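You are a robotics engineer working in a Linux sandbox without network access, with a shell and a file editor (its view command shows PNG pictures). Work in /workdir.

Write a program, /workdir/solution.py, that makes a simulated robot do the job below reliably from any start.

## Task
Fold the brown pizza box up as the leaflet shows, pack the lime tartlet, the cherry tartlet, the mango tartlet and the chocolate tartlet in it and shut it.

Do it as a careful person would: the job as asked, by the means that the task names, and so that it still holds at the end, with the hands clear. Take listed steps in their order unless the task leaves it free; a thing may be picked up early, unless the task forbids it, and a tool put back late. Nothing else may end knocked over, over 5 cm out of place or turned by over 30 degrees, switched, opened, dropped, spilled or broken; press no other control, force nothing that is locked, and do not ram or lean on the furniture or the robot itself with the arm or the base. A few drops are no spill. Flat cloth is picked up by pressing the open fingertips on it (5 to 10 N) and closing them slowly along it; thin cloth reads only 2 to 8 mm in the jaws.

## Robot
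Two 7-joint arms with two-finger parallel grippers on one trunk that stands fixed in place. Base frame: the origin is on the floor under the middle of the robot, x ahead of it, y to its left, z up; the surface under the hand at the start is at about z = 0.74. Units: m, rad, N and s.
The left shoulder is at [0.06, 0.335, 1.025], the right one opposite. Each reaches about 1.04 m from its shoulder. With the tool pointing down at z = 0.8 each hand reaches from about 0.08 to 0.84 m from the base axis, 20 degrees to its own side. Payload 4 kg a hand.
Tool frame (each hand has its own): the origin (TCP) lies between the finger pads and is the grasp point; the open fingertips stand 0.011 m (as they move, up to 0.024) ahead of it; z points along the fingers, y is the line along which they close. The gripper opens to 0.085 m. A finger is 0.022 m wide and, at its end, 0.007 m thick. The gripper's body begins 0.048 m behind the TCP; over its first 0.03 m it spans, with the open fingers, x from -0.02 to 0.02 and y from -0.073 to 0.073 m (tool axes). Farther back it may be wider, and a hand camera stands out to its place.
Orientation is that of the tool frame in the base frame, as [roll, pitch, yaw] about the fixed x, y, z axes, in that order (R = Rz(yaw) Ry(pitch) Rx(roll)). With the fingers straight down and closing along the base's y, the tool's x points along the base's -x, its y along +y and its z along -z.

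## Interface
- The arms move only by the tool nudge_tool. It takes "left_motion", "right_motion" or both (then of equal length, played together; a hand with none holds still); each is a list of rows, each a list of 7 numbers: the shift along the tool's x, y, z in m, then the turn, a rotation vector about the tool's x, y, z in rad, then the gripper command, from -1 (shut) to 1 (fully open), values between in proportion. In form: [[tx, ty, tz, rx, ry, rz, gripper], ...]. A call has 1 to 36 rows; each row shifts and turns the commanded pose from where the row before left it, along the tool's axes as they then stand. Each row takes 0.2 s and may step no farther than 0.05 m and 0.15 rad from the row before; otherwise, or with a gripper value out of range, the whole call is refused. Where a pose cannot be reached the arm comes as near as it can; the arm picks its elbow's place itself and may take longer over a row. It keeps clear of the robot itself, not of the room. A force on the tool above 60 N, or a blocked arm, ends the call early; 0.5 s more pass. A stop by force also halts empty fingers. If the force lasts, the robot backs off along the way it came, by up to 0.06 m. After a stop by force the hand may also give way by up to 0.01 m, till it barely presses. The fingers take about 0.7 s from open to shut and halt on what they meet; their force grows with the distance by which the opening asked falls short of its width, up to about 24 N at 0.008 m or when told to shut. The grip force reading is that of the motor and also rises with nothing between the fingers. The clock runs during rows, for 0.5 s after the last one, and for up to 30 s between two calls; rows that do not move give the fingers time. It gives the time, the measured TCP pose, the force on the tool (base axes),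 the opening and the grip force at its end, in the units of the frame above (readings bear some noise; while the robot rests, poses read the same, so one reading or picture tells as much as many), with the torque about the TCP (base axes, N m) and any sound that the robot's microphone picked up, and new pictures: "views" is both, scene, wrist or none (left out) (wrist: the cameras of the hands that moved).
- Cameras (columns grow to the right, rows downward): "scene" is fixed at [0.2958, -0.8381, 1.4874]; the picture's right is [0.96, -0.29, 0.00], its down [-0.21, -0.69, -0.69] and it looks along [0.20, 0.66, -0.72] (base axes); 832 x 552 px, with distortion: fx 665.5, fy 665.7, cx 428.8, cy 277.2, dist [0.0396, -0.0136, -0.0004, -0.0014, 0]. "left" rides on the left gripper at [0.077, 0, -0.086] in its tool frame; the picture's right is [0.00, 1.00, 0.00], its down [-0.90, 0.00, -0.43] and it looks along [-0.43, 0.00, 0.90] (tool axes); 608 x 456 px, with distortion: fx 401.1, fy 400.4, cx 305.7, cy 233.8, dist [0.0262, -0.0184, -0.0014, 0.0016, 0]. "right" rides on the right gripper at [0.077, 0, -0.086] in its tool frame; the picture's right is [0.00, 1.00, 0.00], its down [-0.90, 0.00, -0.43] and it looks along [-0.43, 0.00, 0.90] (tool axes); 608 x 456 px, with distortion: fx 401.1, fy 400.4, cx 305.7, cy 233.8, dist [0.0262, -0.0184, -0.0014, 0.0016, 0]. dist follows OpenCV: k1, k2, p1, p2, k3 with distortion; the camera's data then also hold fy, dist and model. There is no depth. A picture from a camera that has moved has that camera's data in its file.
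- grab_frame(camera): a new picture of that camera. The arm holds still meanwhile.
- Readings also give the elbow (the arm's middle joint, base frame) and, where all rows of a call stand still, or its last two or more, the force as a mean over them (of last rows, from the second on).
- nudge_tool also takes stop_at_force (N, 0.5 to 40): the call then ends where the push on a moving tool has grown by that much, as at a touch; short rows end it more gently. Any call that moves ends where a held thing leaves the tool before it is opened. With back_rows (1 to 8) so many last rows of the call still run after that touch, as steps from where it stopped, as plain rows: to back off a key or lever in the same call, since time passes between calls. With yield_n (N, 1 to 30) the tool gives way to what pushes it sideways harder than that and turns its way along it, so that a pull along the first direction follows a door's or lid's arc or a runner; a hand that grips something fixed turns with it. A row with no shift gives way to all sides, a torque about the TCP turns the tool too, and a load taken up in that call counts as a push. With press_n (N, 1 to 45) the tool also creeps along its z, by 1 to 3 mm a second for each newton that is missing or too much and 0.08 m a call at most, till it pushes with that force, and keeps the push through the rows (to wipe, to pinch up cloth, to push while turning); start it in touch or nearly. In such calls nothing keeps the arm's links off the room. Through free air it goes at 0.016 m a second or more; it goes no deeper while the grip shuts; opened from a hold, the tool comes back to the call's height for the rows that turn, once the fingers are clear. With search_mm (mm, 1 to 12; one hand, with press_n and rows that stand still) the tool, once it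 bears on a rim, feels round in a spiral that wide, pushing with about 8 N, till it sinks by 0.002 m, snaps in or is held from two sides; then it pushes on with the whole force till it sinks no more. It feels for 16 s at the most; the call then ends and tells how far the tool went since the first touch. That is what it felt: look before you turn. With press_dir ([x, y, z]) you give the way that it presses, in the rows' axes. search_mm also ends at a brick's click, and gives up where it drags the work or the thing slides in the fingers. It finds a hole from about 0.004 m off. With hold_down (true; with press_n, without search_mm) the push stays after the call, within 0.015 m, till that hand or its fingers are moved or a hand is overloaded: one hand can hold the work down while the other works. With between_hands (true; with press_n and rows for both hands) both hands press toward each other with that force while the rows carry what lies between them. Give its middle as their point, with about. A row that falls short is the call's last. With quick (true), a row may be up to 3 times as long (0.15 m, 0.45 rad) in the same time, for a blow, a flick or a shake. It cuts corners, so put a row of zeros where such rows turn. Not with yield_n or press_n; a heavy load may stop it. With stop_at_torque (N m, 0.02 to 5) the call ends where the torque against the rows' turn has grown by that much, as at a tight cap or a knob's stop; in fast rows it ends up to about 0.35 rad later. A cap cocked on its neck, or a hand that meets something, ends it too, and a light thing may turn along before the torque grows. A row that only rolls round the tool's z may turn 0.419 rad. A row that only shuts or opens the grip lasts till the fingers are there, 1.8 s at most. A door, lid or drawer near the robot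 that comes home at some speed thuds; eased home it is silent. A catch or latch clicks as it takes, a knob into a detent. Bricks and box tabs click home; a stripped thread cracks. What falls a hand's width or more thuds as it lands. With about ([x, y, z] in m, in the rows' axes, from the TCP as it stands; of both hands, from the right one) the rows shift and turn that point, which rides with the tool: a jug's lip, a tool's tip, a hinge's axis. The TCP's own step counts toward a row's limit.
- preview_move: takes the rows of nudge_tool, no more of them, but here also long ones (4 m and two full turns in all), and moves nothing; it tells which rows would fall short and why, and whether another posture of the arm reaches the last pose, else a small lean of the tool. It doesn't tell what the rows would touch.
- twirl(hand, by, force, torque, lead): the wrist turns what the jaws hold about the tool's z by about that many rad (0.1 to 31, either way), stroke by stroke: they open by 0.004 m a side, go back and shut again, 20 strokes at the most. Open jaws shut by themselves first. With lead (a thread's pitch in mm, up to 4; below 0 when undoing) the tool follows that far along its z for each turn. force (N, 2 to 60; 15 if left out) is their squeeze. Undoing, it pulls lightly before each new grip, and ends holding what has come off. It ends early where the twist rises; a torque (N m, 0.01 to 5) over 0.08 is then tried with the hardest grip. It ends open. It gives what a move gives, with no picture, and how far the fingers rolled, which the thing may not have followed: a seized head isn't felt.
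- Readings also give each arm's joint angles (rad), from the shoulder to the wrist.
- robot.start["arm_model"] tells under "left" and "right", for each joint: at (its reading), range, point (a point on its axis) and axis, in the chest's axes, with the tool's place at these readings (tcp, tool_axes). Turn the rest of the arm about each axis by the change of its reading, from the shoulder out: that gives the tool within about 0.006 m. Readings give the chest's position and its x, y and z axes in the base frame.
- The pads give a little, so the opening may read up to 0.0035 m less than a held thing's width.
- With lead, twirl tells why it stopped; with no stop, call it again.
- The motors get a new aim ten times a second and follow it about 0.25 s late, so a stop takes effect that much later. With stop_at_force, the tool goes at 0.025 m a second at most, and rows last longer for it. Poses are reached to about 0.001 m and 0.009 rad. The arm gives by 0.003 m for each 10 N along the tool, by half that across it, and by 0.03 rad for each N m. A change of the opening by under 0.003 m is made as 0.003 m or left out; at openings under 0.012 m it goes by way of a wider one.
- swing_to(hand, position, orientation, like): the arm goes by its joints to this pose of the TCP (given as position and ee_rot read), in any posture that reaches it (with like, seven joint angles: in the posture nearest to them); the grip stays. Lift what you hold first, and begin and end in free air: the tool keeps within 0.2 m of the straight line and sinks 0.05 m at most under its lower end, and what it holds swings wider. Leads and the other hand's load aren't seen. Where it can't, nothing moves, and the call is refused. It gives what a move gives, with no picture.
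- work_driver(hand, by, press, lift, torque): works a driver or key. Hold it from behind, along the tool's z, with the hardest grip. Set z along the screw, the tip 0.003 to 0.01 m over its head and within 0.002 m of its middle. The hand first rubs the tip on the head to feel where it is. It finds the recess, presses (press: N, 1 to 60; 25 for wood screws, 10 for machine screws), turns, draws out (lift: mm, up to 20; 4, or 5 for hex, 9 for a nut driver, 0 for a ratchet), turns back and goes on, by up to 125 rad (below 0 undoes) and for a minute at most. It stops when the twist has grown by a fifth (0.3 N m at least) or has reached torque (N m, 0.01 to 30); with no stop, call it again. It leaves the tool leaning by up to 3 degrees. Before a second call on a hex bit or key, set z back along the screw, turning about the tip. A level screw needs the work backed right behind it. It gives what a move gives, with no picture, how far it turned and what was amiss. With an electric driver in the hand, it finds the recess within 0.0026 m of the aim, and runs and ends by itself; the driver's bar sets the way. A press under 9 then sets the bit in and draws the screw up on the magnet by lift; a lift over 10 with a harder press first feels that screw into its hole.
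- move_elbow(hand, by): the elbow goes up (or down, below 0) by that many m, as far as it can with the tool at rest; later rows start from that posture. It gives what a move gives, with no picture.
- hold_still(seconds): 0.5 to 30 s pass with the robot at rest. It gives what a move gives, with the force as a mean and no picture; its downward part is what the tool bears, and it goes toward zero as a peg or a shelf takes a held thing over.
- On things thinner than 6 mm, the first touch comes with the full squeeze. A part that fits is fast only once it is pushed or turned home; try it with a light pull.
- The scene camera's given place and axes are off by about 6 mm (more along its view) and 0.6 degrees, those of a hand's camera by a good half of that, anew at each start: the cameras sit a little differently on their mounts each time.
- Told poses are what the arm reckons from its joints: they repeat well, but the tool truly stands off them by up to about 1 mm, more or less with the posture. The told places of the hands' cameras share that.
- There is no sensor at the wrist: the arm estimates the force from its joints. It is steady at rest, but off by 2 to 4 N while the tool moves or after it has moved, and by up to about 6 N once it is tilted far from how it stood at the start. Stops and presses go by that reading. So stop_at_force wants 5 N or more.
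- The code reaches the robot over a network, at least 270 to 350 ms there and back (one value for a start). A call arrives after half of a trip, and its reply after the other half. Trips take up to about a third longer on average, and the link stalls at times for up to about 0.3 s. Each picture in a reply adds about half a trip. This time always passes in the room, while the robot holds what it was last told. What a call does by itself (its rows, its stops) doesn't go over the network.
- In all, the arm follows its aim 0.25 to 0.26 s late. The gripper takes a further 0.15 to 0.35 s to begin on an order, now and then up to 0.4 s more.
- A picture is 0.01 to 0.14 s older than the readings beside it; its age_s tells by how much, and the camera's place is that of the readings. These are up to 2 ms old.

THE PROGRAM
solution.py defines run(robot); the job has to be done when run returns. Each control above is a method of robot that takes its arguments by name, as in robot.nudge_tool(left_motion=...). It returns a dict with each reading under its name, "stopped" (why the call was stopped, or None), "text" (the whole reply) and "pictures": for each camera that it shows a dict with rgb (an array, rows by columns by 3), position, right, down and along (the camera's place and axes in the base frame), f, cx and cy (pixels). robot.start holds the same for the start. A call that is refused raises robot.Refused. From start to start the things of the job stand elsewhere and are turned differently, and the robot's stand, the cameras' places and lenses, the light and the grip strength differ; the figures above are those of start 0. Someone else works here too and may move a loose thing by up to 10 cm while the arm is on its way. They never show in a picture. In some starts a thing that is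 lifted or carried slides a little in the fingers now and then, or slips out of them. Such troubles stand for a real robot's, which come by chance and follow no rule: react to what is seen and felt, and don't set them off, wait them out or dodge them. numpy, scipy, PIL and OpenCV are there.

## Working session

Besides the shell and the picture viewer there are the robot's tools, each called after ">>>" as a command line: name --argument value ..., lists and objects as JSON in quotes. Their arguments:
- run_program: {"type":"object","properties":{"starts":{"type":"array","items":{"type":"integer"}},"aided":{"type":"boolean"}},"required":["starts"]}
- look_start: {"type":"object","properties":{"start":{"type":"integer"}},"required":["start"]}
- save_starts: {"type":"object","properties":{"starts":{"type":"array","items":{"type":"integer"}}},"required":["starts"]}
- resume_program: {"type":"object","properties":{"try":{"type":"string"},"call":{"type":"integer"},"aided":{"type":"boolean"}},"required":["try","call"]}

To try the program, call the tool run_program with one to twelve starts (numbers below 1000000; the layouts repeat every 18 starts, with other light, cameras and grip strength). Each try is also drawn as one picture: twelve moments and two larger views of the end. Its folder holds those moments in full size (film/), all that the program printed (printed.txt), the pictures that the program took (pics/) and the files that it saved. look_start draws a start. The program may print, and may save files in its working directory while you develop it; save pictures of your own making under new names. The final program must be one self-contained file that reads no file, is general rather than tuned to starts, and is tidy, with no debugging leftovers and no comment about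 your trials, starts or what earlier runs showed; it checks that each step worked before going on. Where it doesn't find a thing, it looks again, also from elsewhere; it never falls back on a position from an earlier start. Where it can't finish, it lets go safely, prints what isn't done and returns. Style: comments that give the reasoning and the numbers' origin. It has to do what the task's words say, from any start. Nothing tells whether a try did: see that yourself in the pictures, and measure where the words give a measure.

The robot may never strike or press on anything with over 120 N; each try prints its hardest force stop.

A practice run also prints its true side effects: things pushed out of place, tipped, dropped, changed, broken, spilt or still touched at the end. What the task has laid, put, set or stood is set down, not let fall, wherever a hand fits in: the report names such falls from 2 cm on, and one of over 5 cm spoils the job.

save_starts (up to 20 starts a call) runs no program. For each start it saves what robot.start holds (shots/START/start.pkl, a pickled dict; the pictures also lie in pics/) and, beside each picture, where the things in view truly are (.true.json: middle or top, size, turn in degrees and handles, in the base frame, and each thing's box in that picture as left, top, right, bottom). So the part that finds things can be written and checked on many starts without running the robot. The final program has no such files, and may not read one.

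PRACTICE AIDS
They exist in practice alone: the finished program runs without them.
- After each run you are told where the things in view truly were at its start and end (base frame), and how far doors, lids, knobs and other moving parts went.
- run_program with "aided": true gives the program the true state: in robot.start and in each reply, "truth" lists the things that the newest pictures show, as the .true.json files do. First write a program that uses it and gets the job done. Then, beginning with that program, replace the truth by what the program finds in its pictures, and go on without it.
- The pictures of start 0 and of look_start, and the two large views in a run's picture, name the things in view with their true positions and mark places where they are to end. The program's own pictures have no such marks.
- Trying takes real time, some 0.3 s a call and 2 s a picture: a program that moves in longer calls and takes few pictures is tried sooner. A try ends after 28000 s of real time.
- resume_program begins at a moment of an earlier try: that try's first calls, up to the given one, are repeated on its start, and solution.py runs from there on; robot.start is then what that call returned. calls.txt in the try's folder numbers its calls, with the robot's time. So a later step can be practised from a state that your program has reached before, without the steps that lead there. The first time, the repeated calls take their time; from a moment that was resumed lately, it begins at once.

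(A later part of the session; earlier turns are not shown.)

```bash
cd /workdir; cat src/p0.py src/p1.py src/p2.py
```

```text
"""Folds a pizza box from its flat blank, packs four tartlets in it and shuts it.

The hand cameras find the blank by fitting a model of its panels to its outline, and after each step
the same fit measures the creases. One hand holds the card down while the shut fingers of the other,
used as a peg, fold it. Card springs back, so each crease is folded past its place and held there for
a while. The lid's wings and flap need the table under them for that, so they are creased while the
lid still lies flat; they go in behind the walls as the lid comes down.

Lengths are in mm and angles in degrees, except where the robot is spoken to.
"""
from contextlib import suppress

import cv2
import numpy as np
from scipy.spatial import KDTree
from scipy.spatial.transform import Rotation

X, Y, Z = np.eye(3)
TABLE_Z = 0.74          # m, from the task
HANDS = ('left', 'right')


class Trouble(Exception):
    """A step did not go as it should."""


# --------------------------------------------------------------------------- geometry

def vec(*values):
    return np.array(values, float)


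def unit(v):
    return np.asarray(v, float) / np.linalg.norm(v)


def sind(angle):
    return np.sin(np.radians(angle))


def cosd(angle):
    return np.cos(np.radians(angle))


def turned(axis, angle):
    """Matrix of a turn by `angle` degrees about a unit axis."""
    return cv2.Rodrigues(np.asarray(axis, float) * np.radians(angle))[0]


def tool_axes(along, camera):
    """Tool frame whose fingers point `along` and whose camera stands out toward `camera`."""
    z = unit(along)
    x = unit(camera - z * (camera @ z))
    return np.column_stack([x, np.cross(z, x), z])


class Frame:
    """A frame that lies on the table top, in mm and degrees.

    With hand = -1 its y axis is mirrored, so that one set of paths serves for a lid on either side.
    """

    def __init__(self, x=0.0, y=0.0, yaw=0.0, hand=1):
        self.pose, self.hand = vec(x, y, yaw), hand
        self.axes = turned(Z, yaw) @ np.diag([1, hand, 1])
        self.origin = vec(x, y, 0)

    def to_room(self, points):
        return np.asarray(points, float) @ self.axes.T + self.origin

    def from_room(self, points):
        return (np.asarray(points, float) - self.origin) @ self.axes

    def shifted(self, by):
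        return Frame(*self.to_room(by)[:2], self.pose[2], self.hand)


ROOM = Frame()          # the base frame in mm, with z counted from the table top


def in_mm(position):
    """A position as the robot tells it, in the room frame."""
    return (np.asarray(position, float) - TABLE_Z * Z) * 1000


# --------------------------------------------------------------------------- the arms

SHOULDERS = {'left': vec(60, 335, 285), 'right': vec(60, -335, 285)}
WRIST = 333             # from the fingertips back to the wrist's middle
REACH = vec(255, 690)   # from shoulder to wrist; the elbow stops at 230, and the arm is straight at 735
POSTURE = [-0.5, 0.2, -0.9, 1.5, 0.1, 1.5, 2.7]     # elbow out; the last joint has room for a quarter turn


def tip_ahead(gap):
    """How far the fingertips stand ahead of the TCP (mm): the fingers swing on a linkage."""
    return np.interp(gap, [0, 12, 25, 40, 55.6, 71, 85], [23.8, 24.4, 23.8, 22.3, 19.8, 15.8, 10.7])


class Way:
    """A waypoint of the fingertips; what is left out stays as it was.

    along: where the fingers point; camera: the side to which the hand camera stands out;
    push: the force (N) that the fingertips are to exert there; rows: least number of 0.2 s rows.
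    """

    def __init__(self, tip=None, along=None, camera=None, gap=None, push=None, rows=1):
        self.tip, self.along, self.camera = tip, along, camera
        self.gap, self.push, self.rows = gap, push, rows


class Arms:
    """Moves both hands along waypoints that are given in `self.frame`."""

    def __init__(self, robot):
        self.robot, self.reply, self.frame = robot, robot.start, ROOM
        self.model = robot.start['arm_model']
        self.gap = {hand: self.opening(hand) for hand in HANDS}
        self.forget_aim()

    def forget_aim(self):
        """At the start, and after a call that ends early, the command is where the hands stand."""
        self.aim = {hand: self.measured(hand) for hand in HANDS}    # the pose last commanded
        self.goal = dict(self.aim)                                  # the same without the allowance for a push
        self.push = {hand: np.zeros(3) for hand in HANDS}

    def call(self, control, **arguments):
        try:
            self.reply = control(**arguments)
        except self.robot.Refused as refusal:
            self.forget_aim()
            raise Trouble('a move was refused (%s)' % refusal) from refusal

    def measured(self, hand):
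        return (in_mm(self.reply[hand + '_position']),
                Rotation.from_euler('xyz', self.reply[hand + '_ee_rot']).as_matrix())

    def opening(self, hand):
        return self.reply[hand + '_finger_gap'] * 1000

    def tip(self, hand):
        tcp, axes = self.measured(hand)
        return self.frame.from_room(tcp + axes[:, 2] * tip_ahead(self.opening(hand)))

    def force(self, hand):
        """The force that the hand exerts."""
        return -np.array(self.reply[hand + '_ft_force']) @ self.frame.axes

    def give(self, hand, force):
        """Shift (mm) and turn (rad) by which the arm yields to a force at the fingertips.

        Commanding that much beyond a contact makes the arm a spring that exerts the force. The joints
        yield by 1 and 2 mrad per N m (shoulder and elbow, wrist); the rest is the task's 0.3 mm/N along
        the tool and half that across it.
        """
        model = self.model[hand]
        turn, shift, points, axes = np.eye(3), np.zeros(3), [], []
        for point, axis, at, now in zip(np.array(model['point']), np.array(model['axis']), model['at'],
                                        self.reply[hand + '_joint angles']):
            points.append(turn @ point + shift)
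            axes.append(turn @ unit(axis))
            joint = turned(unit(axis), np.degrees(now - at))
            turn, shift = turn @ joint, shift + turn @ (point - joint @ point)
        tcp, along = turn @ model['tcp'] + shift, turn @ model['tool_axes'][2]
        jacobian = np.vstack([np.cross(axes, tcp - np.array(points)).T, np.transpose(axes)])
        moment = np.cross(along * tip_ahead(0) / 1000, force)
        yields = jacobian @ (vec(1, 1, 1, 1, 2, 2, 2) * 1e-3 * (jacobian.T @ np.r_[force, moment]))
        return yields[:3] * 1000 + 0.15 * (force + along * (along @ force)), yields[3:] + 0.015 * moment

    def plan(self, hand, ways, step):
        """The commanded pose and opening of each row."""
        (tcp, axes), (goal, wanted), gap = self.aim[hand], self.goal[hand], self.gap[hand]
        tip, push, rows = goal + wanted[:, 2] * tip_ahead(gap), self.push[hand], []
        for way in ways:
            gap = gap if way.gap is None else way.gap
            if way.tip is not None:
                tip, push = self.frame.to_room(way.tip), np.zeros(3)
            if way.push is not None:
                push = self.frame.axes @ way.push
            wanted = tool_axes(wanted[:, 2] if way.along is None else self.frame.axes @ way.along,
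                               wanted[:, 0] if way.camera is None else self.frame.axes @ way.camera)
            goal = tip - wanted[:, 2] * tip_ahead(gap)
            shift, turn = self.give(hand, push)
            end, end_axes = goal + shift, Rotation.from_rotvec(turn).as_matrix() @ wanted
            swing = Rotation.from_matrix(axes.T @ end_axes).as_rotvec()
            count = max(way.rows, int(np.ceil(max(np.linalg.norm(end - tcp) / step, np.linalg.norm(swing) / 0.14))))
            rows += [(tcp + (end - tcp) * part, axes @ Rotation.from_rotvec(swing * part).as_matrix(), gap)
                     for part in np.arange(1, count + 1) / count]
            tcp, axes = end, end_axes
        self.goal[hand], self.push[hand] = (goal, wanted), push
        return rows

    def move(self, paths, step=30, **options):
        """Plays the waypoints of one hand or both, at no more than `step` mm a row."""
        plans = {hand: self.plan(hand, ways, step) for hand, ways in paths.items()}
        count = max(map(len, plans.values()))
        for first in range(0, count, 36):
            motions = {}
            for hand, plan in plans.items():
                rows = motions[hand + '_motion'] = []
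                for index in range(first, min(first + 36, count)):
                    (tcp, axes), (end, end_axes, gap) = self.aim[hand], plan[min(index, len(plan) - 1)]
                    row = [*(end - tcp) @ axes / 1000, *Rotation.from_matrix(axes.T @ end_axes).as_rotvec(),
                           np.clip(gap / 42.5 - 1, -1, 1)]
                    rows.append([float(value) for value in row])
                    self.aim[hand], self.gap[hand] = (end, end_axes), gap
            self.call(self.robot.nudge_tool, **motions, **options)
            short = [hand for hand in plans if hand + ' hand out of reach' in self.reply['text']]
            if self.reply['stopped'] or short:
                self.forget_aim()
                raise Trouble('a move ended early (%s)' % (self.reply['stopped'] or 'out of reach'))

    def travel(self, paths, **options):
        """A move through free air. Where it comes to rest shows how far the command has crept from what was reckoned."""
        self.move({hand: ways + [Way()] for hand, ways in paths.items()}, step=45, **options)
        for hand in paths:
            tcp, axes = self.aim[hand]
            self.aim[hand] = (tcp + 0.6 * (self.measured(hand)[0] - tcp), axes)     # the rest may be the joints' friction

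    def wait(self, seconds):
        self.call(self.robot.hold_still, seconds=seconds)

    def swing(self, hand, tip):
        """Brings a hand, pointing down, to a place by its joints, in the posture that leaves its wrist free to turn."""
        self.call(self.robot.swing_to, hand=hand, position=list((tip + tip_ahead(0) * Z) / 1000 + TABLE_Z * Z),
                  orientation=[np.pi, 0, np.pi], like=POSTURE)
        self.forget_aim()

    def overreach(self, hand, tip, along=-Z):
        """By how much (a level vector) the wrist would stand too far from the shoulder, or too near."""
        arm = self.frame.to_room(tip) - WRIST * unit(self.frame.axes @ along) - SHOULDERS[hand]
        level, limits = np.hypot(*arm[:2]), np.sqrt(np.maximum(REACH ** 2 - arm[2] ** 2, 0))
        return (level - np.clip(level, *limits)) * unit(arm * vec(1, 1, 0)) @ self.frame.axes

    def nearest(self, hand, tip, along=-Z):
        """The place nearest to `tip`, at its height, that the hand can reach."""
        return tip - self.overreach(hand, tip, along)

    def withdraw(self, height):
        """Draws both hands back along their fingers, the way they came, until they are that high."""
        paths = {}
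        for hand in HANDS:
            tip, along = self.tip(hand), self.measured(hand)[1][:, 2] @ self.frame.axes
            back = np.clip((height - tip[2]) / max(-along[2], 0.1), 0, 150)
            paths[hand] = [Way(tip - min(back, 4) * along, rows=2), Way(self.nearest(hand, tip - back * along, along))]
        self.move(paths)
```

```bash
cd /workdir; cat src/p3.py
```

```text
# --------------------------------------------------------------------------- the box

# The box frame has its origin in the middle of the floor, y toward the lid and x away from the robot.
# All sizes were measured on the flat blank, in mm.
CARD = 2.5              # thickness
MID = 1.3               # height of the creases' axes


def mirrored(half):
    return half + [(-x, y) for x, y in reversed(half)]


# name: (parent, a point of the crease, direction from the crease to the free edge, outline on the flat blank)
PANELS = {
    'floor': (None, (0, 0), Y, mirrored([(91.4, -96.6), (91.4, 96.8)])),
    'front': ('floor', (0, -96.6), -Y, mirrored([(93, -96.6), (93, -139.5)])),
    'top': ('front', (0, -139.5), -Y, mirrored([(89, -139.5), (89, -146.4)])),
    'inner': ('top', (0, -146.4), -Y, mirrored([(88.5, -146.4), (85.7, -188), (68, -188), (66, -191),
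                                                (35, -191), (33, -188)])),
    'back': ('floor', (0, 96.8), Y, mirrored([(91.4, 96.8), (91.4, 139.8)])),
    'lid': ('back', (0, 139.8), Y, mirrored([(88, 139.8), (88, 322.7)])),
    'flap': ('lid', (0, 322.7), Y, mirrored([(82.5, 322.7), (71, 357.7)])),
}
SIDES = {-1: 'near', 1: 'far'}
for sign, word in SIDES.items():
    for name, parent, crease, out, outline in (
            ('side', 'floor', (91.4, 0), sign * X, [(91.4, -93.3), (134.7, -93.3), (134.7, 93.3), (91.4, 93.3)]),
            ('front ear', word + ' side', (0, -93.3), -Y,
             [(94.5, -93.3), (132.7, -93.3), (132.7, -131), (122.5, -150), (94.5, -150)]),
            ('back ear', word + ' side', (0, 93.3), Y,
             [(94.5, 93.3), (132.7, 93.3), (132.7, 123.5), (123.5, 143.3), (94.5, 143.3)]),
            ('wing', 'lid', (87, 0), sign * X,
             [(87, 144), (100, 150), (114, 165), (122.5, 184), (122.5, 302.5), (87, 315.5)])):
        PANELS[word + ' ' + name] = (parent, (sign * crease[0], crease[1]), out, [(sign * x, y) for x, y in outline])


class Box:
    """Where the box lies (a Frame) and how far each crease is folded (degrees)."""

    def __init__(self, frame, folds=None):
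        self.frame, self.folds = frame, dict(folds or dict.fromkeys(PANELS, 0.0))

    def values(self, names):
        return np.r_[self.frame.pose, [self.folds[name] for name in names]]

    def with_values(self, names, values):
        return Box(Frame(*values[:3], self.frame.hand), {**self.folds, **dict(zip(names, values[3:]))})

    def slope(self):
        """How far the lid has come over: 0 when it lies flat, 180 when it is shut."""
        return self.folds['back'] + self.folds['lid']

    def height(self):
        return np.concatenate(self.corners(), 1)[..., 2].max()

    def corners(self):
        """For each panel its corners in the room: [outer or inner face, corner, xyz]."""
        placed, corners = {None: (self.frame.axes, self.frame.origin)}, []
        for name, (parent, crease, out, outline) in PANELS.items():
            (turn, shift), pivot = placed[parent], vec(*crease, MID)
            fold = turned(vec(out[1], -out[0], 0), self.folds[name])
            turn, shift = placed[name] = turn @ fold, shift + turn @ (pivot - fold @ pivot)
            corners.append(np.array([[(x, y, z) for x, y in outline] for z in (0, CARD)]) @ turn.T + shift)
        return corners


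# --------------------------------------------------------------------------- pictures

# What a hand's own shut fingers hide of its picture (px), with a margin for the camera's mounting.
OWN_FINGERS = np.array([(-20, 456), (150, 340), (225, 340), (240, 282), (268, 266), (340, 266), (368, 282),
                        (383, 340), (458, 340), (628, 456)])


class Picture:
    """A picture with its camera, sorted into card, table and the rest."""

    def __init__(self, data, mount, shut=True):
        self.data, self.mount = data, mount
        self.rgb = cv2.GaussianBlur(np.asarray(data['rgb'], np.float32), (0, 0), 0.7)
        self.position = in_mm(data['position'])
        self.axes = np.column_stack([data['right'], data['down'], data['along']])
        self.clear = cv2.fillPoly(np.ones(self.rgb.shape[:2], np.uint8), [OWN_FINGERS], int(not shut)) > 0
        # Ratios of colours don't depend on the light's strength, and taking the green table as the zero
        # removes the colour cast. Card is then 0.33 to 0.5 warm; paper and the floor have under half of that.
        red, green, blue = np.moveaxis(np.log(self.rgb + 12), 2, 0)
        self.table = (green - red > 0.08) & (green - blue > 0.02) & self.clear
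        self.warmth = red - blue - (np.median((red - blue)[self.table]) if self.table.any() else 0)
        warm = self.warmth[(self.warmth > 0.25) & self.clear]
        self.card = self.warmth > 0.68 * (min(np.median(warm), 0.5) if warm.size else 0.4)

    def project(self, points, mount=None):
        """Pixels of room points. `mount` is the camera's true shift (mm) and turn (mrad) in its told axes."""
        mount = self.mount if mount is None else mount
        seen = ((points - self.position) @ self.axes - mount[:3]) @ cv2.Rodrigues(mount[3:] / 1000)[0]
        # Far outside the view the lens's polynomial turns back on itself, hence the limits.
        x, y = np.moveaxis(np.clip(seen[..., :2] / np.maximum(seen[..., 2:], 10), -30, 30), -1, 0)
        k1, k2, p1, p2, _ = self.data['dist']
        square = np.minimum(x * x + y * y, 1.2)
        scale = 1 + k1 * square + k2 * square ** 2 + 2 * (p1 * np.clip(y, -1, 1) + p2 * np.clip(x, -1, 1))
        return np.stack([self.data['f'] * (x * scale + p2 * square) + self.data['cx'],
                         self.data['fy'] * (y * scale + p1 * square) + self.data['cy']], -1)

    def at(self, layer, pixels):
        """Values of a layer at a table of pixels; 0 outside the picture."""
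        return cv2.remap(layer.astype(np.float32), pixels.astype(np.float32), None, cv2.INTER_LINEAR)

    def silhouette(self, corners):
        mask = np.zeros(self.card.shape, np.uint8)
        pixels = np.rint(self.project(np.concatenate(corners, 1)) * 16).astype(np.int32)
        for panel in np.split(pixels, np.cumsum([panel.shape[1] for panel in corners])[:-1], 1):
            cv2.fillPoly(mask, [panel[0]], 1, shift=4)
            cv2.fillPoly(mask, [panel[1]], 1, shift=4)
        return mask


def overlap(pictures, box):
    """Pixels of card that the box's silhouette covers, less the other pixels that it covers."""
    corners, score = box.corners(), 0
    for picture in pictures:
        covered = (picture.silhouette(corners) > 0) & picture.clear
        score += 2 * np.count_nonzero(covered & picture.card) - np.count_nonzero(covered)
    return score


def climb(pictures, box):
    """Coarse fit: shifts and turns the box while the overlap grows. Returns the box and its overlap."""
    pose, best, stride = box.frame.pose, overlap(pictures, box), 16
    while stride >= 2:
        before = best
        for change in np.vstack([np.eye(3), -np.eye(3)]) * vec(1, 1, 0.3) * stride:
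            score = overlap(pictures, box.with_values([], pose + change))
            if score > best:
                pose, best = pose + change, score
        stride /= 2 if best == before else 1
    return box.with_values([], pose), best


def scan(pictures, box, name):
    """Tries all angles of a crease; the expected one stays unless another is clearly better."""
    tries = [box.with_values([name], np.r_[box.frame.pose, angle]) for angle in range(0, 121, 6)]
    best = max(tries, key=lambda other: overlap(pictures, other))
    return best if overlap(pictures, best) > overlap(pictures, box) + 150 else box


def rim(box):
    """Points every 7 mm along all panels' edges, [face, point, xyz], and each one's edge and panel."""
    points, along, panels = [], [], []
    for (name, (_, _, _, outline)), corners in zip(PANELS.items(), box.corners()):
        for first in range(len(outline)):
            start, edge = corners[:, first - 1], corners[:, first] - corners[:, first - 1]
            count = int(np.linalg.norm(np.subtract(outline[first], outline[first - 1])) / 7)
            points.append(start[:, None] + edge[:, None] * (np.arange(count)[:, None] + 0.5) / max(count, 1))
            along += [edge[0] / np.linalg.norm(edge[0])] * count
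            panels += [name] * count
    return np.concatenate(points, 1), np.array(along), np.array(panels)


def match_edges(picture, box, reach):
    """Looks for the card's edge across the box's silhouette, up to `reach` px to either side.

    Returns the rim points that should be seen, their faces and normals, and where along each normal
    the edge was found (nan for nowhere).
    """
    points, along, _ = rim(box)
    pixels = picture.project(points)
    normal = (picture.project(points[0] + along) - pixels[0]) @ [[0, 1], [-1, 0]]
    normal /= np.linalg.norm(normal, axis=1, keepdims=True) + 1e-9
    across = lambda middle, steps: middle[:, None] + normal[:, None] * steps[:, None]
    covered = picture.at(picture.silhouette(box.corners()), across(pixels.mean(0), vec(-6, -3.5, 3.5, 6))) > 0.5
    normal[covered[:, 2]] *= -1
    face = (np.sum((pixels[1] - pixels[0]) * normal, 1) > 0).astype(int)
    pixels = pixels[face, np.arange(len(face))]
    steps = np.arange(-reach - 5, reach + 6.0)
    profile = across(pixels, steps)
    index = np.flatnonzero((covered[:, 0] == covered[:, 1]) & (covered[:, 2] == covered[:, 3])
                           & (covered[:, 1] != covered[:, 2]) & (picture.at(picture.clear, profile).min(1) > 0.99))
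    found = np.full(len(index), np.nan)
    cards, colours = picture.at(picture.card, profile) > 0.5, picture.at(picture.rgb, profile)
    for row, (card, colour) in enumerate(zip(cards[index], colours[index])):
        ends = [i for i in np.flatnonzero(card[4:-5] & ~card[5:-4]) + 4
                if card[i - 3:i].all() and not card[i + 1:i + 5].any()]
        if ends:
            # The edge lies where the blend from the card's colour to the background's is half done.
            i = min(ends, key=lambda end: abs(steps[end]))
            blend = colour[i - 2:i + 5] @ vec(1, 0, -1)
            share = np.clip((blend[1:-1] - blend[-1]) / max(blend[0] - blend[-1], 1), 0, 1)
            found[row] = steps[i] - 1.5 + share.sum() + pixels[index[row]] @ normal[index[row]]
    return index, face[index], normal[index], found


def refine(pictures, box, names=(), calibrate=False):
    """Fine fit of the box's place and the named creases to the card's edges, by least squares.

    With `calibrate` the cameras' mounts are fitted too. Returns the box and the share of its
    silhouette that was found within 2 px.
    """
    mounts = list({id(picture.mount): picture.mount for picture in pictures}.values()) if calibrate else []
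    count = 3 + len(names)
    values = np.concatenate([box.values(names), *mounts])
    expected = np.r_[values[:count], np.zeros(6 * len(mounts))]
    # How far each value may well be off; the mounts' 3.5 mm and 6 mrad are the task's.
    spread = np.r_[20, 20, 5, np.full(len(names), 10), [3.5, 3.5, 3.5, 6, 6, 6] * len(mounts)]

    def misses(trial):
        points = rim(box.with_values(names, trial[:count]))[0]
        tried = {id(mount): part for mount, part in zip(mounts, trial[count:].reshape(-1, 6))}
        return np.concatenate([
            np.sum(picture.project(points[face, index], tried.get(id(picture.mount))) * normal, 1) - found
            for picture, (index, face, normal, found) in zip(pictures, matches)])

    for reach in (14, 8, 4, 4):
        matches = [match_edges(picture, box, reach) for picture in pictures]
        miss = misses(values)
        slopes = np.nan_to_num([(misses(values + change) - miss) / 0.05 for change in np.eye(len(values)) * 0.05])
        # Edges that are far off for this round count less: they belong to something else.
        weights = np.nan_to_num(1 / (1 + (miss / (reach / 4)) ** 2))
        values = values - np.linalg.solve((slopes * weights) @ slopes.T + np.diag(spread ** -2.0),
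                                          (slopes * weights) @ np.nan_to_num(miss) + (values - expected) / spread ** 2)
        box = box.with_values(names, values[:count])
        for mount, part in zip(mounts, values[count:].reshape(-1, 6)):
            mount[:] = part
    miss = misses(values)
    return box, np.count_nonzero(np.abs(miss) < 2) / max(len(miss), 40)


def search_blank(pictures):
    """Finds the flat blank anywhere on the table, with its lid to either side."""
    flat = [Box(Frame(x, y, yaw, hand)) for x in range(400, 800, 50) for y in range(-300, 301, 60)
            for yaw in range(-60, 61, 30) for hand in (1, -1)]
    flat.sort(key=lambda box: -overlap(pictures, box))
    starts = [box for hand in (1, -1) for box in [box for box in flat if box.frame.hand == hand][:2]]
    return max((climb(pictures, box) for box in starts), key=lambda result: result[1])[0]
```

```bash
cd /workdir; cat src/p4.py src/p5.py
```

```text
# --------------------------------------------------------------------------- the table and the tartlets

CELL = 2.0              # mm, of the maps seen from above
GRID = np.stack(np.meshgrid(np.arange(200, 960, CELL), np.arange(-660, 660, CELL), [0.0], indexing='ij'), -1)[:, :, 0]
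RIM = 19.0              # height of a tartlet's rim; it is 54 mm across there and 30 mm high in all
FILLINGS = ('lime', 'cherry', 'mango', 'chocolate')


def ring(inner, outer):
    """A filter that gives the mean over a ring (mm)."""
    reach = np.arange(-int(outer / CELL), int(outer / CELL) + 1) * CELL
    radius = np.hypot(*np.meshgrid(reach, reach))
    mask = (radius >= inner) & (radius <= outer)
    return (mask / mask.sum()).astype(np.float32)


def mean_over(layer, inner, outer):
    return cv2.filter2D(layer.astype(np.float32), -1, ring(inner, outer), borderType=cv2.BORDER_CONSTANT)


def filling_of(colour, cream):
    """Names a filling by its hue, which glare leaves alone: lime 70 degrees, mango 40 to 50, the others under 20."""
    red, green, blue = colour
    hue = np.degrees(np.arctan2(np.sqrt(3) * (green - blue), 2 * red - green - blue))
    if hue > 28:
        return 'lime' if hue > 60 else 'mango'
    return 'cherry' if 2 * red - green > cream else 'chocolate'     # 1.3 and 0.5 times the cream's brightness


def find_tartlets(picture):
    """The tartlets that a picture shows whole, by filling: a white star, 20 mm across, in a disc of warm colours."""
    pixels = picture.project(GRID + RIM * Z)
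    rgb, warm = picture.at(picture.rgb, pixels), np.clip(picture.at(picture.warmth, pixels) / 0.2 - 0.4, 0, 1)
    seen = picture.at(picture.clear, pixels) > 0.99
    # Seen at a slant the cream, which stands above the rim, would seem to lie farther from the camera.
    pixels = picture.project(GRID + (RIM + 4) * Z)
    cream = ((picture.at(picture.warmth, pixels) < 0.25)
             & (picture.at(picture.rgb.min(2), pixels) > 1.25 * mean_over(rgb.min(2), 13, 20)))
    # A clear star scores 0.9 and the leaflet's drawings up to 0.6. A slant blurs a star down to 0.5; then the
    # disc's outline has to show too, which it does on the table though not on card.
    star = mean_over(cream, 0, 9) - 2 * mean_over(cream, 13, 20)
    disc = mean_over(warm, 21, 26) - mean_over(warm, 29, 34)
    likely = (star > 0.72) | ((cv2.dilate(star, np.ones((5, 5))) > 0.4) & (disc > 0.38))
    likely &= (mean_over(warm > 0.35, 13, 24) > 0.85) & (mean_over(seen, 0, 27) > 0.97)
    score = likely * np.maximum(star, 2 * disc)
    found = {}
    while score.max() > 0:
        distance = np.linalg.norm(GRID - GRID.reshape(-1, 3)[score.argmax()], axis=2)
        name = filling_of(np.median(rgb[(distance > 13) & (distance < 19)], 0), np.percentile(rgb[distance < 12, 0], 80))
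        found.setdefault(name, GRID[(distance < 7) & (score > 0.85 * score.max())].mean(0))
        score[distance < 40] = 0
    return found


class Table:
    """What the pictures show of the table top around the box."""

    def __init__(self, pictures, box, tartlets):
        top, other = np.zeros((2, *GRID.shape[:2]), bool)
        for picture in pictures:
            pixels = picture.project(GRID)
            hidden = cv2.dilate(picture.silhouette(box.corners()), np.ones((9, 9), np.uint8)) > 0
            top |= picture.at(picture.table, pixels) > 0.5
            other |= picture.at(picture.clear & ~hidden, pixels) > 0.99
        # The means bridge the dark joints between the boards.
        top = mean_over(top, 0, 10) > 0.5
        other = mean_over(other & ~top, 0, 6) > 0.9
        for place in tartlets.values():
            distance = np.linalg.norm(GRID - place, axis=2)
            top, other = top | (distance < 45), other & (distance > 55)
        self.top, x = top, GRID[:, 0, 0]
        # The near edge runs along y, where "other" gives way to table; the leaflet stands beyond the box.
        ahead = np.abs(GRID[0, :, 1]) < 300
        turn = np.cumsum((other[:, ahead].sum(1) - top[:, ahead].sum(1)) * (x < 560))
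        self.edge = x[np.flatnonzero(turn == turn.max())[-1]] + CELL / 2
        self.leaflet = GRID[other & (GRID[..., 0] > self.edge + 150)]


# --------------------------------------------------------------------------- paths of a finger on the card

# The shut fingers act as one peg. Its tip reaches 11 mm to the camera's side and the opposite one
# (the narrow sides), and 7 mm, higher up 12.5 mm, to the flat sides. Card yields at about 0.22 N m a
# crease, bends back by 15 degrees without a trace, and keeps 0.6 of a fold that is held for 8 s.
CREASE_MOMENT = 220     # N mm
KEPT = 0.6


class Fold:
    """A flat panel that a narrow side of the peg folds up by its free edge."""

    def __init__(self, crease, out, length, camera, lift):
        self.crease, self.out, self.length = vec(*crease, MID), out, length
        self.camera, self.lift = camera, lift      # lift: the force (N) at the edge that folds the panel

    def radial(self, angle):
        return cosd(angle) * self.out + sind(angle) * Z

    def normal(self, angle):
        return -sind(angle) * self.out + cosd(angle) * Z

    def angle_at(self, rise):
        return np.degrees(np.arcsin(rise / self.length))

    def way(self, angle, push=None, rows=1, depth=0, lean=0, off=0):
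        """The peg, leaning outward, against the panel at that angle, its tip `depth` past the edge."""
        along = -Z * cosd(lean) - self.out * sind(lean)
        edge = self.crease + self.length * self.radial(angle) - MID * self.normal(angle) + off * self.out
        corner = edge + depth * (along if angle + lean < 90 else -self.radial(angle))
        return Way(corner - 11 * self.normal(90 - lean), along, self.camera, 0, push, rows)

    def angle_under(self, tip, lean):
        """The angle of the panel on which the leaning peg's corner rests."""
        arm = tip + 11 * self.normal(90 - lean) - self.crease
        return np.degrees(np.arctan2(arm[2], arm @ self.out) + MID / np.hypot(arm[2], arm @ self.out))


def holding(place, lean, push, camera=-X):
    """Waypoints above the card, and from there down onto it, for the hand that holds the box."""
    along = unit(-Z - lean)
    axes = tool_axes(along, camera)
    tip = vec(*place, CARD + 11 * abs(axes[2, 0]) + 5 * abs(axes[2, 1]))
    return [Way(vec(*place, 100), along, camera, 0), Way(tip + 8 * Z)], [Way(tip, rows=2), Way(push=push, rows=3)]


def in_nooks(across):
    """Two pegs that cage the flat blank; for each its place, its way out of that, and its push.

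    One stands in the corner between a front ear and the inner wall, the other one in the notch between
    the opposite back ear and its wing. They press lightly on the table, so as not to ride over the card.
    """
    toward = unit(vec(-217 * across, 307, 0))
    return ((vec(99.3 * across, -157, 0), vec(0.7 * across, -0.7, 0), 2 * toward - 5 * Z),
            (vec(-118 * across, 150.3, 0), vec(-1.4 * across, 0.6, 0), -2 * toward - 5 * Z))


# The same for pushing the folded box away from the robot, by its far side and its far wing.
INSIDE_FAR_WALLS = ((vec(79, -20, 12), -1.5 * X, 0 * Z), (vec(73, 243, 12), -1.5 * X, 0 * Z))


def around_ear(across, end, angle):
    """The upright peg on an ear's outer face, 36 mm from its crease and low down, where the side stays upright."""
    radial = cosd(angle) * end * Y - sind(angle) * across * X
    normal = -sind(angle) * end * Y - cosd(angle) * across * X
    peg = vec(11, 9, 0) * np.clip(4 * normal, -1, 1)
    return Way(vec(93 * across, 93.3 * end, 9) + 36 * radial - MID * normal - peg, -Z, -X, 0)


def over_front(angle, radius, push=None, rows=2):
    """The peg on the inner wall, `angle` from upright, as that rolls over the standing front wall.

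    The two creases of the wall's top share the turn unevenly; `top` is the first one's measured part.
    """
    top = np.interp(angle, [0, 90, 130, 150, 165, 180], [0, 66, 88, 93, 85, 70])
    radial, normal = vec(0, sind(angle), cosd(angle)), vec(0, cosd(angle), -sind(angle))
    touch = vec(0, -96.6, 44.2) + 6.9 * vec(0, sind(top), cosd(top)) + radius * radial - MID * normal
    lean = np.interp(angle, [120, 160], [0, 0.1])
    push = CREASE_MOMENT / (radius + 3) * normal if push is None else vec(0, *push)
    return Way(touch + vec(0, np.interp(angle, [70, 90], [-11, 11]), -11 * lean), -Z - lean * Y, Y, 0, push, rows)


def at_foot(wall, turn, height, push, rows=2):
    """The peg against the foot of the inner wall (at y = `wall`), turned from a narrow side (0) to a flat one (90)."""
    tip = vec(0, wall + 11 * cosd(turn) + 12.5 * sind(turn), height)
    return Way(tip, -Z - 0.12 * Y, turned(Z, turn) @ Y, 0, vec(0, *push), rows)


def lid_axes(slope):
    """Along the lid, and out of its inner face, when it has come that far from lying flat."""
    return vec(0, cosd(slope), sind(slope)), vec(0, -sind(slope), cosd(slope))


def lid_point(back, lid, distance):
    """A point on the lid's middle line and mid thickness, that far from its crease."""
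    return vec(0, 96.8, MID) + 43 * lid_axes(back)[0] + distance * lid_axes(back + lid)[0]


def on_lid(back, lid, distance, lean, force=None, drag=0.0, rows=1):
    """The peg, leaning away from the box, with its tip against the lid's outer face."""
    along, inward = lid_axes(back + lid)
    if force is None:
        force = CREASE_MOMENT / (distance + np.interp(back, [80, 90], [30, 0]))
    # As the lid comes over, the touch wanders from the peg's bulge to its tip's far corner.
    peg = np.interp(back + lid + lean - 90, [0, 35, 80, 100], [12.5, 7, 7, -7]) * vec(0, -cosd(lean), sind(lean))
    return Way(lid_point(back, lid, distance) - MID * inward - peg, vec(0, -sind(lean), -cosd(lean)), -X, 0,
               force * (inward + drag * along), rows)


def at_front(y, z, lean, push=None, rows=1):
    """The peg, leaning out over the front wall, with its corner that faces the box at (y, z)."""
    side, up = lid_axes(lean)
    return Way(vec(0, y, z) - 11 * side, -up, Y, 0, push, rows)
```

```bash
cd /workdir; sed -n 1,360p src/p6.py
```

```text
# --------------------------------------------------------------------------- the job

# Where a finger comes down beside the blank to take hold of an edge (box frame).
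BITE_SPOTS = vec((-153, 0, 0), (153, 0, 0), (-141, 243, 0), (141, 243, 0), (0, -209, 0), (0, 376, 0))
# Where the tartlets go: room for the fingers all round, and for the wings and the flap along the walls.
SLOTS = [vec(36, 40, CARD), vec(-36, 40, CARD), vec(36, -34, CARD), vec(-36, -34, CARD)]
# Places of the fingertips (x, y to the hand's own side, z) from which the cameras look outward for tartlets.
LOOKOUTS = [(600, 330, 350), (600, 150, 330), (440, 420, 330), (440, 150, 330)]

# How the creases stand when a step has worked (first), and when it has broken off and the card has sprung back.
FRONT_STATES = [{'front': 89.5, 'top': 80, 'inner': 99,
                 **dict.fromkeys(['near side', 'far side', 'near front ear', 'far front ear'], 89)},
                {'front': 52, 'top': 40, 'inner': 63}, {'top': 0, 'inner': 0}]
RAISED_STATES = [{'back': 43, 'lid': 15}, {'back': 30, 'lid': 37}, {'back': 8, 'lid': 10}]
SHUT_STATES = [{'back': 89, 'lid': 91,
                **dict.fromkeys(['flap', 'near wing', 'far wing', 'near back ear', 'far back ear'], 89)},
               {'back': 51, 'lid': 55, 'flap': 66}, {'back': 43, 'lid': 15, 'flap': 66}]
SHUT = 169              # from this slope on the flap is behind the wall; a lid that doesn't hold springs back to 105


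class Job:
    """The steps of the job. Each one starts from a fresh look and ends with one that checks it."""

    def __init__(self, robot):
        self.arms = Arms(robot)
        self.mounts = {hand: np.zeros(6) for hand in HANDS}
        self.box = self.table = None
        self.front = self.rear = None       # the hands on the front wall's side and on the lid's side
        self.tartlets = {}                  # where each was last seen or set down, in the room
        self.sighted = set()                # those that have been seen since they were last asked for
        self.fallen = set()                 # those that slipped out and have to be set down properly
        self.bias = np.zeros(3)             # from where the box is seen to where it is felt
        self.extra = dict.fromkeys(PANELS, 0)       # how much farther a crease has to be folded on another try

    # ------------------------------------------------------------------ seeing

    def shoot(self, paths):
        """Moves, comes to rest and takes a picture with each hand that moved."""
        self.arms.travel(paths, views='wrist')
        pictures = [Picture(self.arms.reply['pictures'][hand], self.mounts[hand], self.arms.gap[hand] < 5)
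                    for hand in paths]
        for found in map(find_tartlets, pictures):
            self.tartlets.update(found)
            self.sighted.update(found)
        return pictures

    def headroom(self):
        return max(self.box.height() + 40, 110)

    def rise(self, hand):
        """A waypoint straight above the hand that clears the box."""
        tip, along = self.arms.tip(hand), self.arms.measured(hand)[1][:, 2] @ self.arms.frame.axes
        return Way(self.arms.nearest(hand, vec(*tip[:2], max(tip[2], self.headroom())), along))

    def shoot_box(self):
        """One camera above the tray and one above the lid, each looking toward its end of the box.

        When the lid stands up, the front hand stays outside and tilts to look in, which shows the whole floor.
        """
        self.arms.frame = upright = Frame(hand=self.box.frame.hand)
        standing = self.headroom() > 150
        views = (((-130, 240, 0.55), (207, 320, 0)) if standing else ((-62, 230, 0), (262, 230, 0)))
        paths = {}
        for hand, camera, (y, z, tilt) in zip((self.front, self.rear), (Y, -Y), views):
            tip, along = upright.from_room(self.box.frame.to_room((0, y, z))), -Z + tilt * Y
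            paths[hand] = [self.rise(hand), Way(self.arms.nearest(hand, tip, along), along, camera, 0)]
        return self.shoot(paths)

    def look(self, creases=(), guesses=({},)):
        """Finds the box anew and measures the named creases.

        Each guess holds angles that a step may have left; the one that suits the pictures best is taken.
        """
        folds = [{**self.box.folds, **guess} for guess in guesses]
        frame = self.box.frame
        for again in (False, True):
            boxes = [Box(frame, guess) for guess in folds]
            self.box = max(boxes, key=Box.height)
            pictures = self.shoot_box()
            box = max((climb(pictures, box) for box in boxes), key=lambda result: result[1])[0]
            for name in creases:
                box = scan(pictures, box, name)
            box, share = refine(pictures, box, creases)
            # A box that has moved far is looked at again from right above its new place.
            if share > 0.7 and (again or np.linalg.norm(box.frame.origin - frame.origin) < 30):
                self.box, self.arms.frame = box, box.frame.shifted(self.bias)
                return
            frame = box.frame
        raise Trouble('the box does not look as it should')

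    def look_out(self, names):
        """Looks around from one place after another until the named tartlets have been seen."""
        self.arms.frame, pictures = ROOM, []
        self.sighted -= set(names)
        for x, y, z in LOOKOUTS:
            pictures += self.shoot({hand: [self.rise(hand), Way(vec(x, side * y, z), -Z, -side * Y, 0)]
                                    for hand, side in zip(HANDS, (1, -1))})
            if self.sighted.issuperset(names):
                return pictures
        pictures += self.shoot_box()
        if not self.sighted.issuperset(names):
            raise Trouble('not in sight: the %s tartlet' % min(set(names) - self.sighted))
        return pictures

    def survey(self):
        """Finds the blank, the tartlets, the table's edge and the leaflet, and calibrates the hand cameras."""
        self.arms.frame, paths = ROOM, {}
        for hand, side in zip(HANDS, (1, -1)):
            paths[hand] = [Way(vec(420, side * 230, 350), -Z, -X, 0)]
            if np.abs(np.subtract(self.arms.reply[hand + '_joint angles'], POSTURE)).max() > 2:
                self.arms.swing(hand, paths[hand][0].tip)
        first = self.shoot(paths)
        self.box = search_blank(first)
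        self.front, self.rear = HANDS[::-1] if self.box.frame.hand > 0 else HANDS
        # Between the two views each hand makes a quarter turn, which tells its camera's offset from the box's.
        second = self.shoot_box()
        for mount in self.mounts.values():
            mount[:] = 0
        self.box, share = refine(first + second, refine(first + second, self.box)[0], calibrate=True)
        if share < 0.85:
            raise Trouble('the blank was not found')
        around = self.look_out([name for name in FILLINGS if name not in self.tartlets])
        self.table = Table(second + around, self.box, self.tartlets)

    # ------------------------------------------------------------------ handling a tartlet

    def grasp_for(self, name, hand, lean):
        """The fingers' direction and the camera's side for taking a tartlet where it stands (room frame).

        The hand leans by `lean` toward the robot, or as its reach demands, and turns if a finger would have no room.
        """
        place, walls = self.tartlets[name], rim(self.box)[0][0]
        walls = walls[(walls[:, 2] > 6) & (walls[:, 2] < 120), :2]
        others = [spot[:2] for other, spot in self.tartlets.items() if other != name]

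        def room(camera):
            fingers = place[:2] + np.outer([-41, 41], np.cross(Z, camera)[:2])
            return min([20, *(np.linalg.norm(fingers - spot, axis=1).min() - 27 for spot in others),
                        np.linalg.norm(fingers[:, None] - walls, axis=2).min(initial=20)])

        side = 1 if hand == 'left' else -1
        camera = max((turned(Z, side * yaw) @ -X for yaw in (0, 30, -30, 60, 90)), key=room)
        leaning = [-Z * cosd(angle) - camera * sind(angle)
                   for angle in sorted(range(-15, 36, 5), key=lambda angle: abs(angle - lean))]
        return min(leaning, key=lambda along: sum(np.linalg.norm(self.arms.overreach(hand, place + height * Z, along))
                                                  for height in (5, 65))), camera

    @staticmethod
    def grip_offset(along):
        """From a tartlet's foot to the fingertips that hold it by the rim, 4 mm clear of the ground."""
        return RIM * Z + along * (RIM - 4 - 11 * np.hypot(*along[:2])) / -along[2]

    def pick(self, name, hand, lean=0):
        """Takes a tartlet by its rim; returns the fingers' direction."""
        arms = self.arms
        arms.frame, other = ROOM, HANDS[hand == 'left']
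        arms.travel({other: [self.rise(other), Way(vec(430, 430 if other == 'left' else -430, 260), -Z, -X)]})
        for _ in range(4):
            place, (along, camera) = self.tartlets[name], self.grasp_for(name, hand, lean)
            offset = self.grip_offset(along)
            ways = [Way(place + offset + 60 * Z, along, camera, 85)]
            if np.linalg.norm(arms.tip(hand) - ways[0].tip) > 40:
                over = arms.nearest(hand, place + offset + self.headroom() * Z, along)
                ways = [self.rise(hand), Way(over, along, camera, 85)] + ways
            # It may have been moved while the hand was on its way, so the last look is from right above it.
            seen = find_tartlets(self.shoot({hand: ways})[0]).get(name)
            if seen is None:
                arms.move({hand: [self.rise(hand)]})
                self.look_out([name])
                raise Trouble('the %s tartlet was not where it had been' % name)
            if np.linalg.norm(seen - place) < 15:
                break
        arms.move({hand: [Way(seen + offset + 48 * Z, gap=70, rows=3)]})
        arms.move({hand: [Way(seen + offset + self.ground(seen) * Z)]}, stop_at_force=8)
        # The fluted rim is 51 to 53 mm across and the grip grows by 2.6 N a mm, while 7 N leave a dent.
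        # The jaws chatter on the soft pastry if they creep up to it, so each try is one clean step.
        for gap in (50, 48.5, 47):
            with suppress(Trouble):         # the first touch is at times taken for a lost grip
                arms.move({hand: [Way(gap=60, rows=4), Way(gap=gap, rows=4)]})
            arms.wait(0.8)
            if self.gripping(hand, 1.5):
                return along, camera
        self.let_go(name, hand)
        raise Trouble('the %s tartlet is not in the fingers' % name)

    def gripping(self, hand, force=1.0):
        return 45 < self.arms.opening(hand) < 56 and self.arms.reply[hand + '_grip_force'] >= force

    def ground(self, place):
        """The height of what lies under a place: card or the table."""
        x, y, _ = self.box.frame.from_room(place)
        flat = self.box.folds['back'] < 10
        return CARD if abs(x) < 91 and -97 < y < (323 if flat else 97) else 0

    def carry(self, name, hand, grasp, route):
        """Carries the held tartlet's foot along (room place, fingers' direction) pairs and sets it down."""
        arms, (along, camera) = self.arms, grasp
        route = [(vec(*self.tartlets[name][:2], route[0][0][2]), along)] + route
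        ways = [Way(place + self.grip_offset(direction), direction, camera, rows=2) for place, direction in route]
        try:
            try:
                arms.move({hand: ways[:-1]}, step=25)
            except Trouble:
                # One that has only slid in the fingers is set down and taken anew, but not on top of a wall.
                if not self.gripping(hand) or arms.tip(hand)[2] < ways[-2].tip[2] - 10:
                    raise
                arms.move({hand: ways[-2:-1]}, step=25)
            with suppress(Trouble):     # touching down early may be taken for a lost grip
                arms.move({hand: [Way(ways[-1].tip + 6 * Z), Way(ways[-1].tip, rows=3), Way()]}, step=15)
            if not self.gripping(hand):
                raise Trouble('the %s tartlet slipped out' % name)
        except Trouble:
            self.fallen.add(name)
            raise
        finally:
            # Also after a stop: a tartlet that is still held is lowered until it stands, never let fall.
            self.let_go(name, hand)

    def let_go(self, name, hand):
        arms = self.arms
        offset = self.grip_offset(arms.measured(hand)[1][:, 2])
        place = (arms.tip(hand) - offset) * vec(1, 1, 0)
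        down = place + offset + self.ground(place) * Z
        if self.gripping(hand) and arms.tip(hand)[2] > down[2] + 3:
            with suppress(Trouble):
                arms.move({hand: [Way(down)]}, stop_at_force=6)
        self.tartlets[name] = place
        with suppress(Trouble):
            arms.move({hand: [Way(gap=63, rows=4)]})
        arms.move({hand: [Way(gap=63), Way(arms.tip(hand) + 10 * Z, rows=2), Way(arms.tip(hand) + 65 * Z)]})

    def carry_height(self, name, places):
        """A tartlet goes just above the table, so that a slip does no harm, unless another is in the way."""
        line = np.vstack([np.linspace(start[:2], end[:2], 30) for start, end in zip(places, places[1:])])
        near = any(np.linalg.norm(line - spot[:2], axis=1).min() < 82
                   for other, spot in self.tartlets.items() if other != name)
        return 38 if near else 10

    def make_room(self, frames, margin):
        """Sets aside any tartlet that the box, going through these places, or the fingers at its edges would hit."""
        pegs = [place + 8 * out for across in SIDES for place, out, _ in in_nooks(across)]
        outline = np.vstack([np.vstack([rim(Box(frame, self.box.folds))[0][0, ::3], frame.to_room(pegs)])[:, :2]
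                             for frame in frames])
        spots = frames[-1].to_room(BITE_SPOTS)[:, :2]

        def clearance(places):
            return np.minimum(KDTree(outline).query(places[..., :2])[0] - 32, KDTree(spots).query(places[..., :2])[0] - 48)

        for name in FILLINGS:
            if clearance(self.tartlets[name]) >= margin:
                continue
            hand = 'left' if self.tartlets[name][1] > 0 else 'right'
            self.arms.frame = ROOM
            free = GRID[::3, ::3][mean_over(self.table.top, 0, 45)[::3, ::3] > 0.98]
            free = free[(clearance(free) > margin + 15) & (np.abs(free[:, 1]) < 540)]
            for other, place in self.tartlets.items():
                free = free[np.linalg.norm(free - place, axis=1) > (100 if other != name else 0)]
            free = [place for place in free[np.argsort(np.linalg.norm(free - self.tartlets[name], axis=1))]
                    if place[0] > 370 and not self.arms.overreach(hand, place + 60 * Z).any()]
            if not free:
                raise Trouble('no room to set the %s tartlet aside' % name)
            grasp = self.pick(name, hand)
            height = self.carry_height(name, [self.tartlets[name], free[0]])
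            self.carry(name, hand, grasp, [(free[0] + height * Z, grasp[0]), (free[0], grasp[0])])
            self.look()

    # ------------------------------------------------------------------ placing the box

    def slide_box(self, lowest, highest, choices):
        """Slides the box square in front of the robot, its floor's middle between these x.

        Both pegs take their places against the card, in the best of the `choices`, and move as one.
        """
        arms, side = self.arms, self.box.frame.hand
        hands = (self.front, self.rear)

        def course():
            x, y, _ = pose = self.box.frame.pose
            inset = min((highest - lowest) / 2, 15)
            goal = vec(np.clip(x, lowest + inset, highest - inset), side * np.clip(side * y, -105, -75), 0)
            return [Frame(*between, side) for between in np.linspace(pose, goal, 9)]

        def leeway(pegs):
            """The pegs must stay on the table and off the leaflet, and should be in reach when upright."""
            tips = [(hand, frame.to_room(peg[0])) for frame in frames for hand, peg in zip(hands, pegs)]
            return min(min(tip[0] - self.table.edge, np.linalg.norm(self.table.leaflet - tip, axis=1).min(initial=99) - 20,
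                           30 - np.linalg.norm(arms.overreach(hand, tip)) / 4) for hand, tip in tips)

        def ways(hand, peg):
            place, out, push = peg

            def at(frame, off=0, height=0, force=0 * Z, rows=1):
                tip = frame.to_room(place + off * out)
                along = unit(arms.overreach(hand, tip) - WRIST * Z)
                tip = arms.nearest(hand, tip + (height + 11 * np.hypot(*along[:2])) * Z, along)
                return Way(tip, along, frame.axes @ -X, 0, frame.axes @ force, rows)

            first, last, down = frames[0], frames[-1], push * Z
            return ([self.rise(hand), at(first, 9, 100)],
                    [at(first, 9, 10), at(first, 9, 0, down, 3), Way(), at(first, 0, 0, push, 4), Way()]
                    + [at(frame, 0, 0, push, rows) for frame in frames[1:]]
                    + [Way(rows=2), at(last, 4, 0, down, 2), at(last, 4, 6, rows=2), at(last, 4, 70)])

        for _ in range(4):
            x, y, yaw = self.box.frame.pose
            if lowest <= x <= highest and -120 <= side * y <= -60 and abs(yaw) < 2:
                return
            self.make_room(course()[1:], 8)
            arms.frame, frames = ROOM, course()
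            pegs = max(choices, key=leeway)
            rows = 1 + int(max(np.linalg.norm(frames[1].to_room(peg[0]) - frames[0].to_room(peg[0])) for peg in pegs) / 8)
            paths = {hand: ways(hand, peg) for hand, peg in zip(hands, pegs)}
            arms.travel({hand: path[0] for hand, path in paths.items()})
            arms.move({hand: path[1] for hand, path in paths.items()})
            self.box = Box(frames[-1], self.box.folds)
            self.look()
        raise Trouble('the box does not slide into place')

    def place_blank(self):
        """Both arms must reach all edges, and a finger needs 30 mm between the far edge and the leaflet."""
        leaflet, edge = self.table.leaflet, self.table.edge
        beside = np.abs(leaflet[:, 1] * self.box.frame.hand - 10) < 260
        highest = min(562, leaflet[beside, 0].min(initial=1000) - 182)
        lowest = max(edge + 150, min(490, highest - 20))
        if lowest > highest - 10:
            # The table's edge must not lie where a finger feels for the card: let the near edges overhang instead.
            lowest, highest = edge + 101, edge + 111
        self.slide_box(lowest, highest, [in_nooks(across) for across in SIDES])
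        self.make_room([self.box.frame], 4)

    def leave_edge(self):
        """A box that was folded at the table's edge is pushed to where it stands wholly on the table."""
        self.slide_box(self.table.edge + 145, 640, [INSIDE_FAR_WALLS])

    # ------------------------------------------------------------------ folding

    def approach(self, paths):
        """Brings both hands in from their own ends of the box, so that they don't meet on the way."""
        apart = max(0, 230 - (paths[self.rear][0].tip[1] - paths[self.front][0].tip[1])) / 2
        first = {}
        for hand, end in ((self.front, -1), (self.rear, 1)):
            way = paths[hand][0]
            first[hand] = [Way(self.arms.nearest(hand, way.tip + vec(0, end * apart, 20), way.along),
                               way.along, way.camera, way.gap)]
        self.arms.travel(first)
        self.arms.move(paths)

    def leave(self):
        """Lifts both hands off the box and draws them apart."""
        tips = {hand: self.arms.tip(hand) for hand in HANDS}
        apart = max(0, 230 - (tips[self.rear][1] - tips[self.front][1])) / 2
        paths = {}
        for hand, end in ((self.front, -1), (self.rear, 1)):
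            above = self.rise(hand)
            paths[hand] = [Way(tips[hand] + 3 * Z, rows=2), above, Way(above.tip + end * apart * Y)]
        self.arms.move(paths)

    def bite(self, hand, fold, squeeze, rises):
        """Lifts a panel that lies flat on the table, where no finger gets under it.
```

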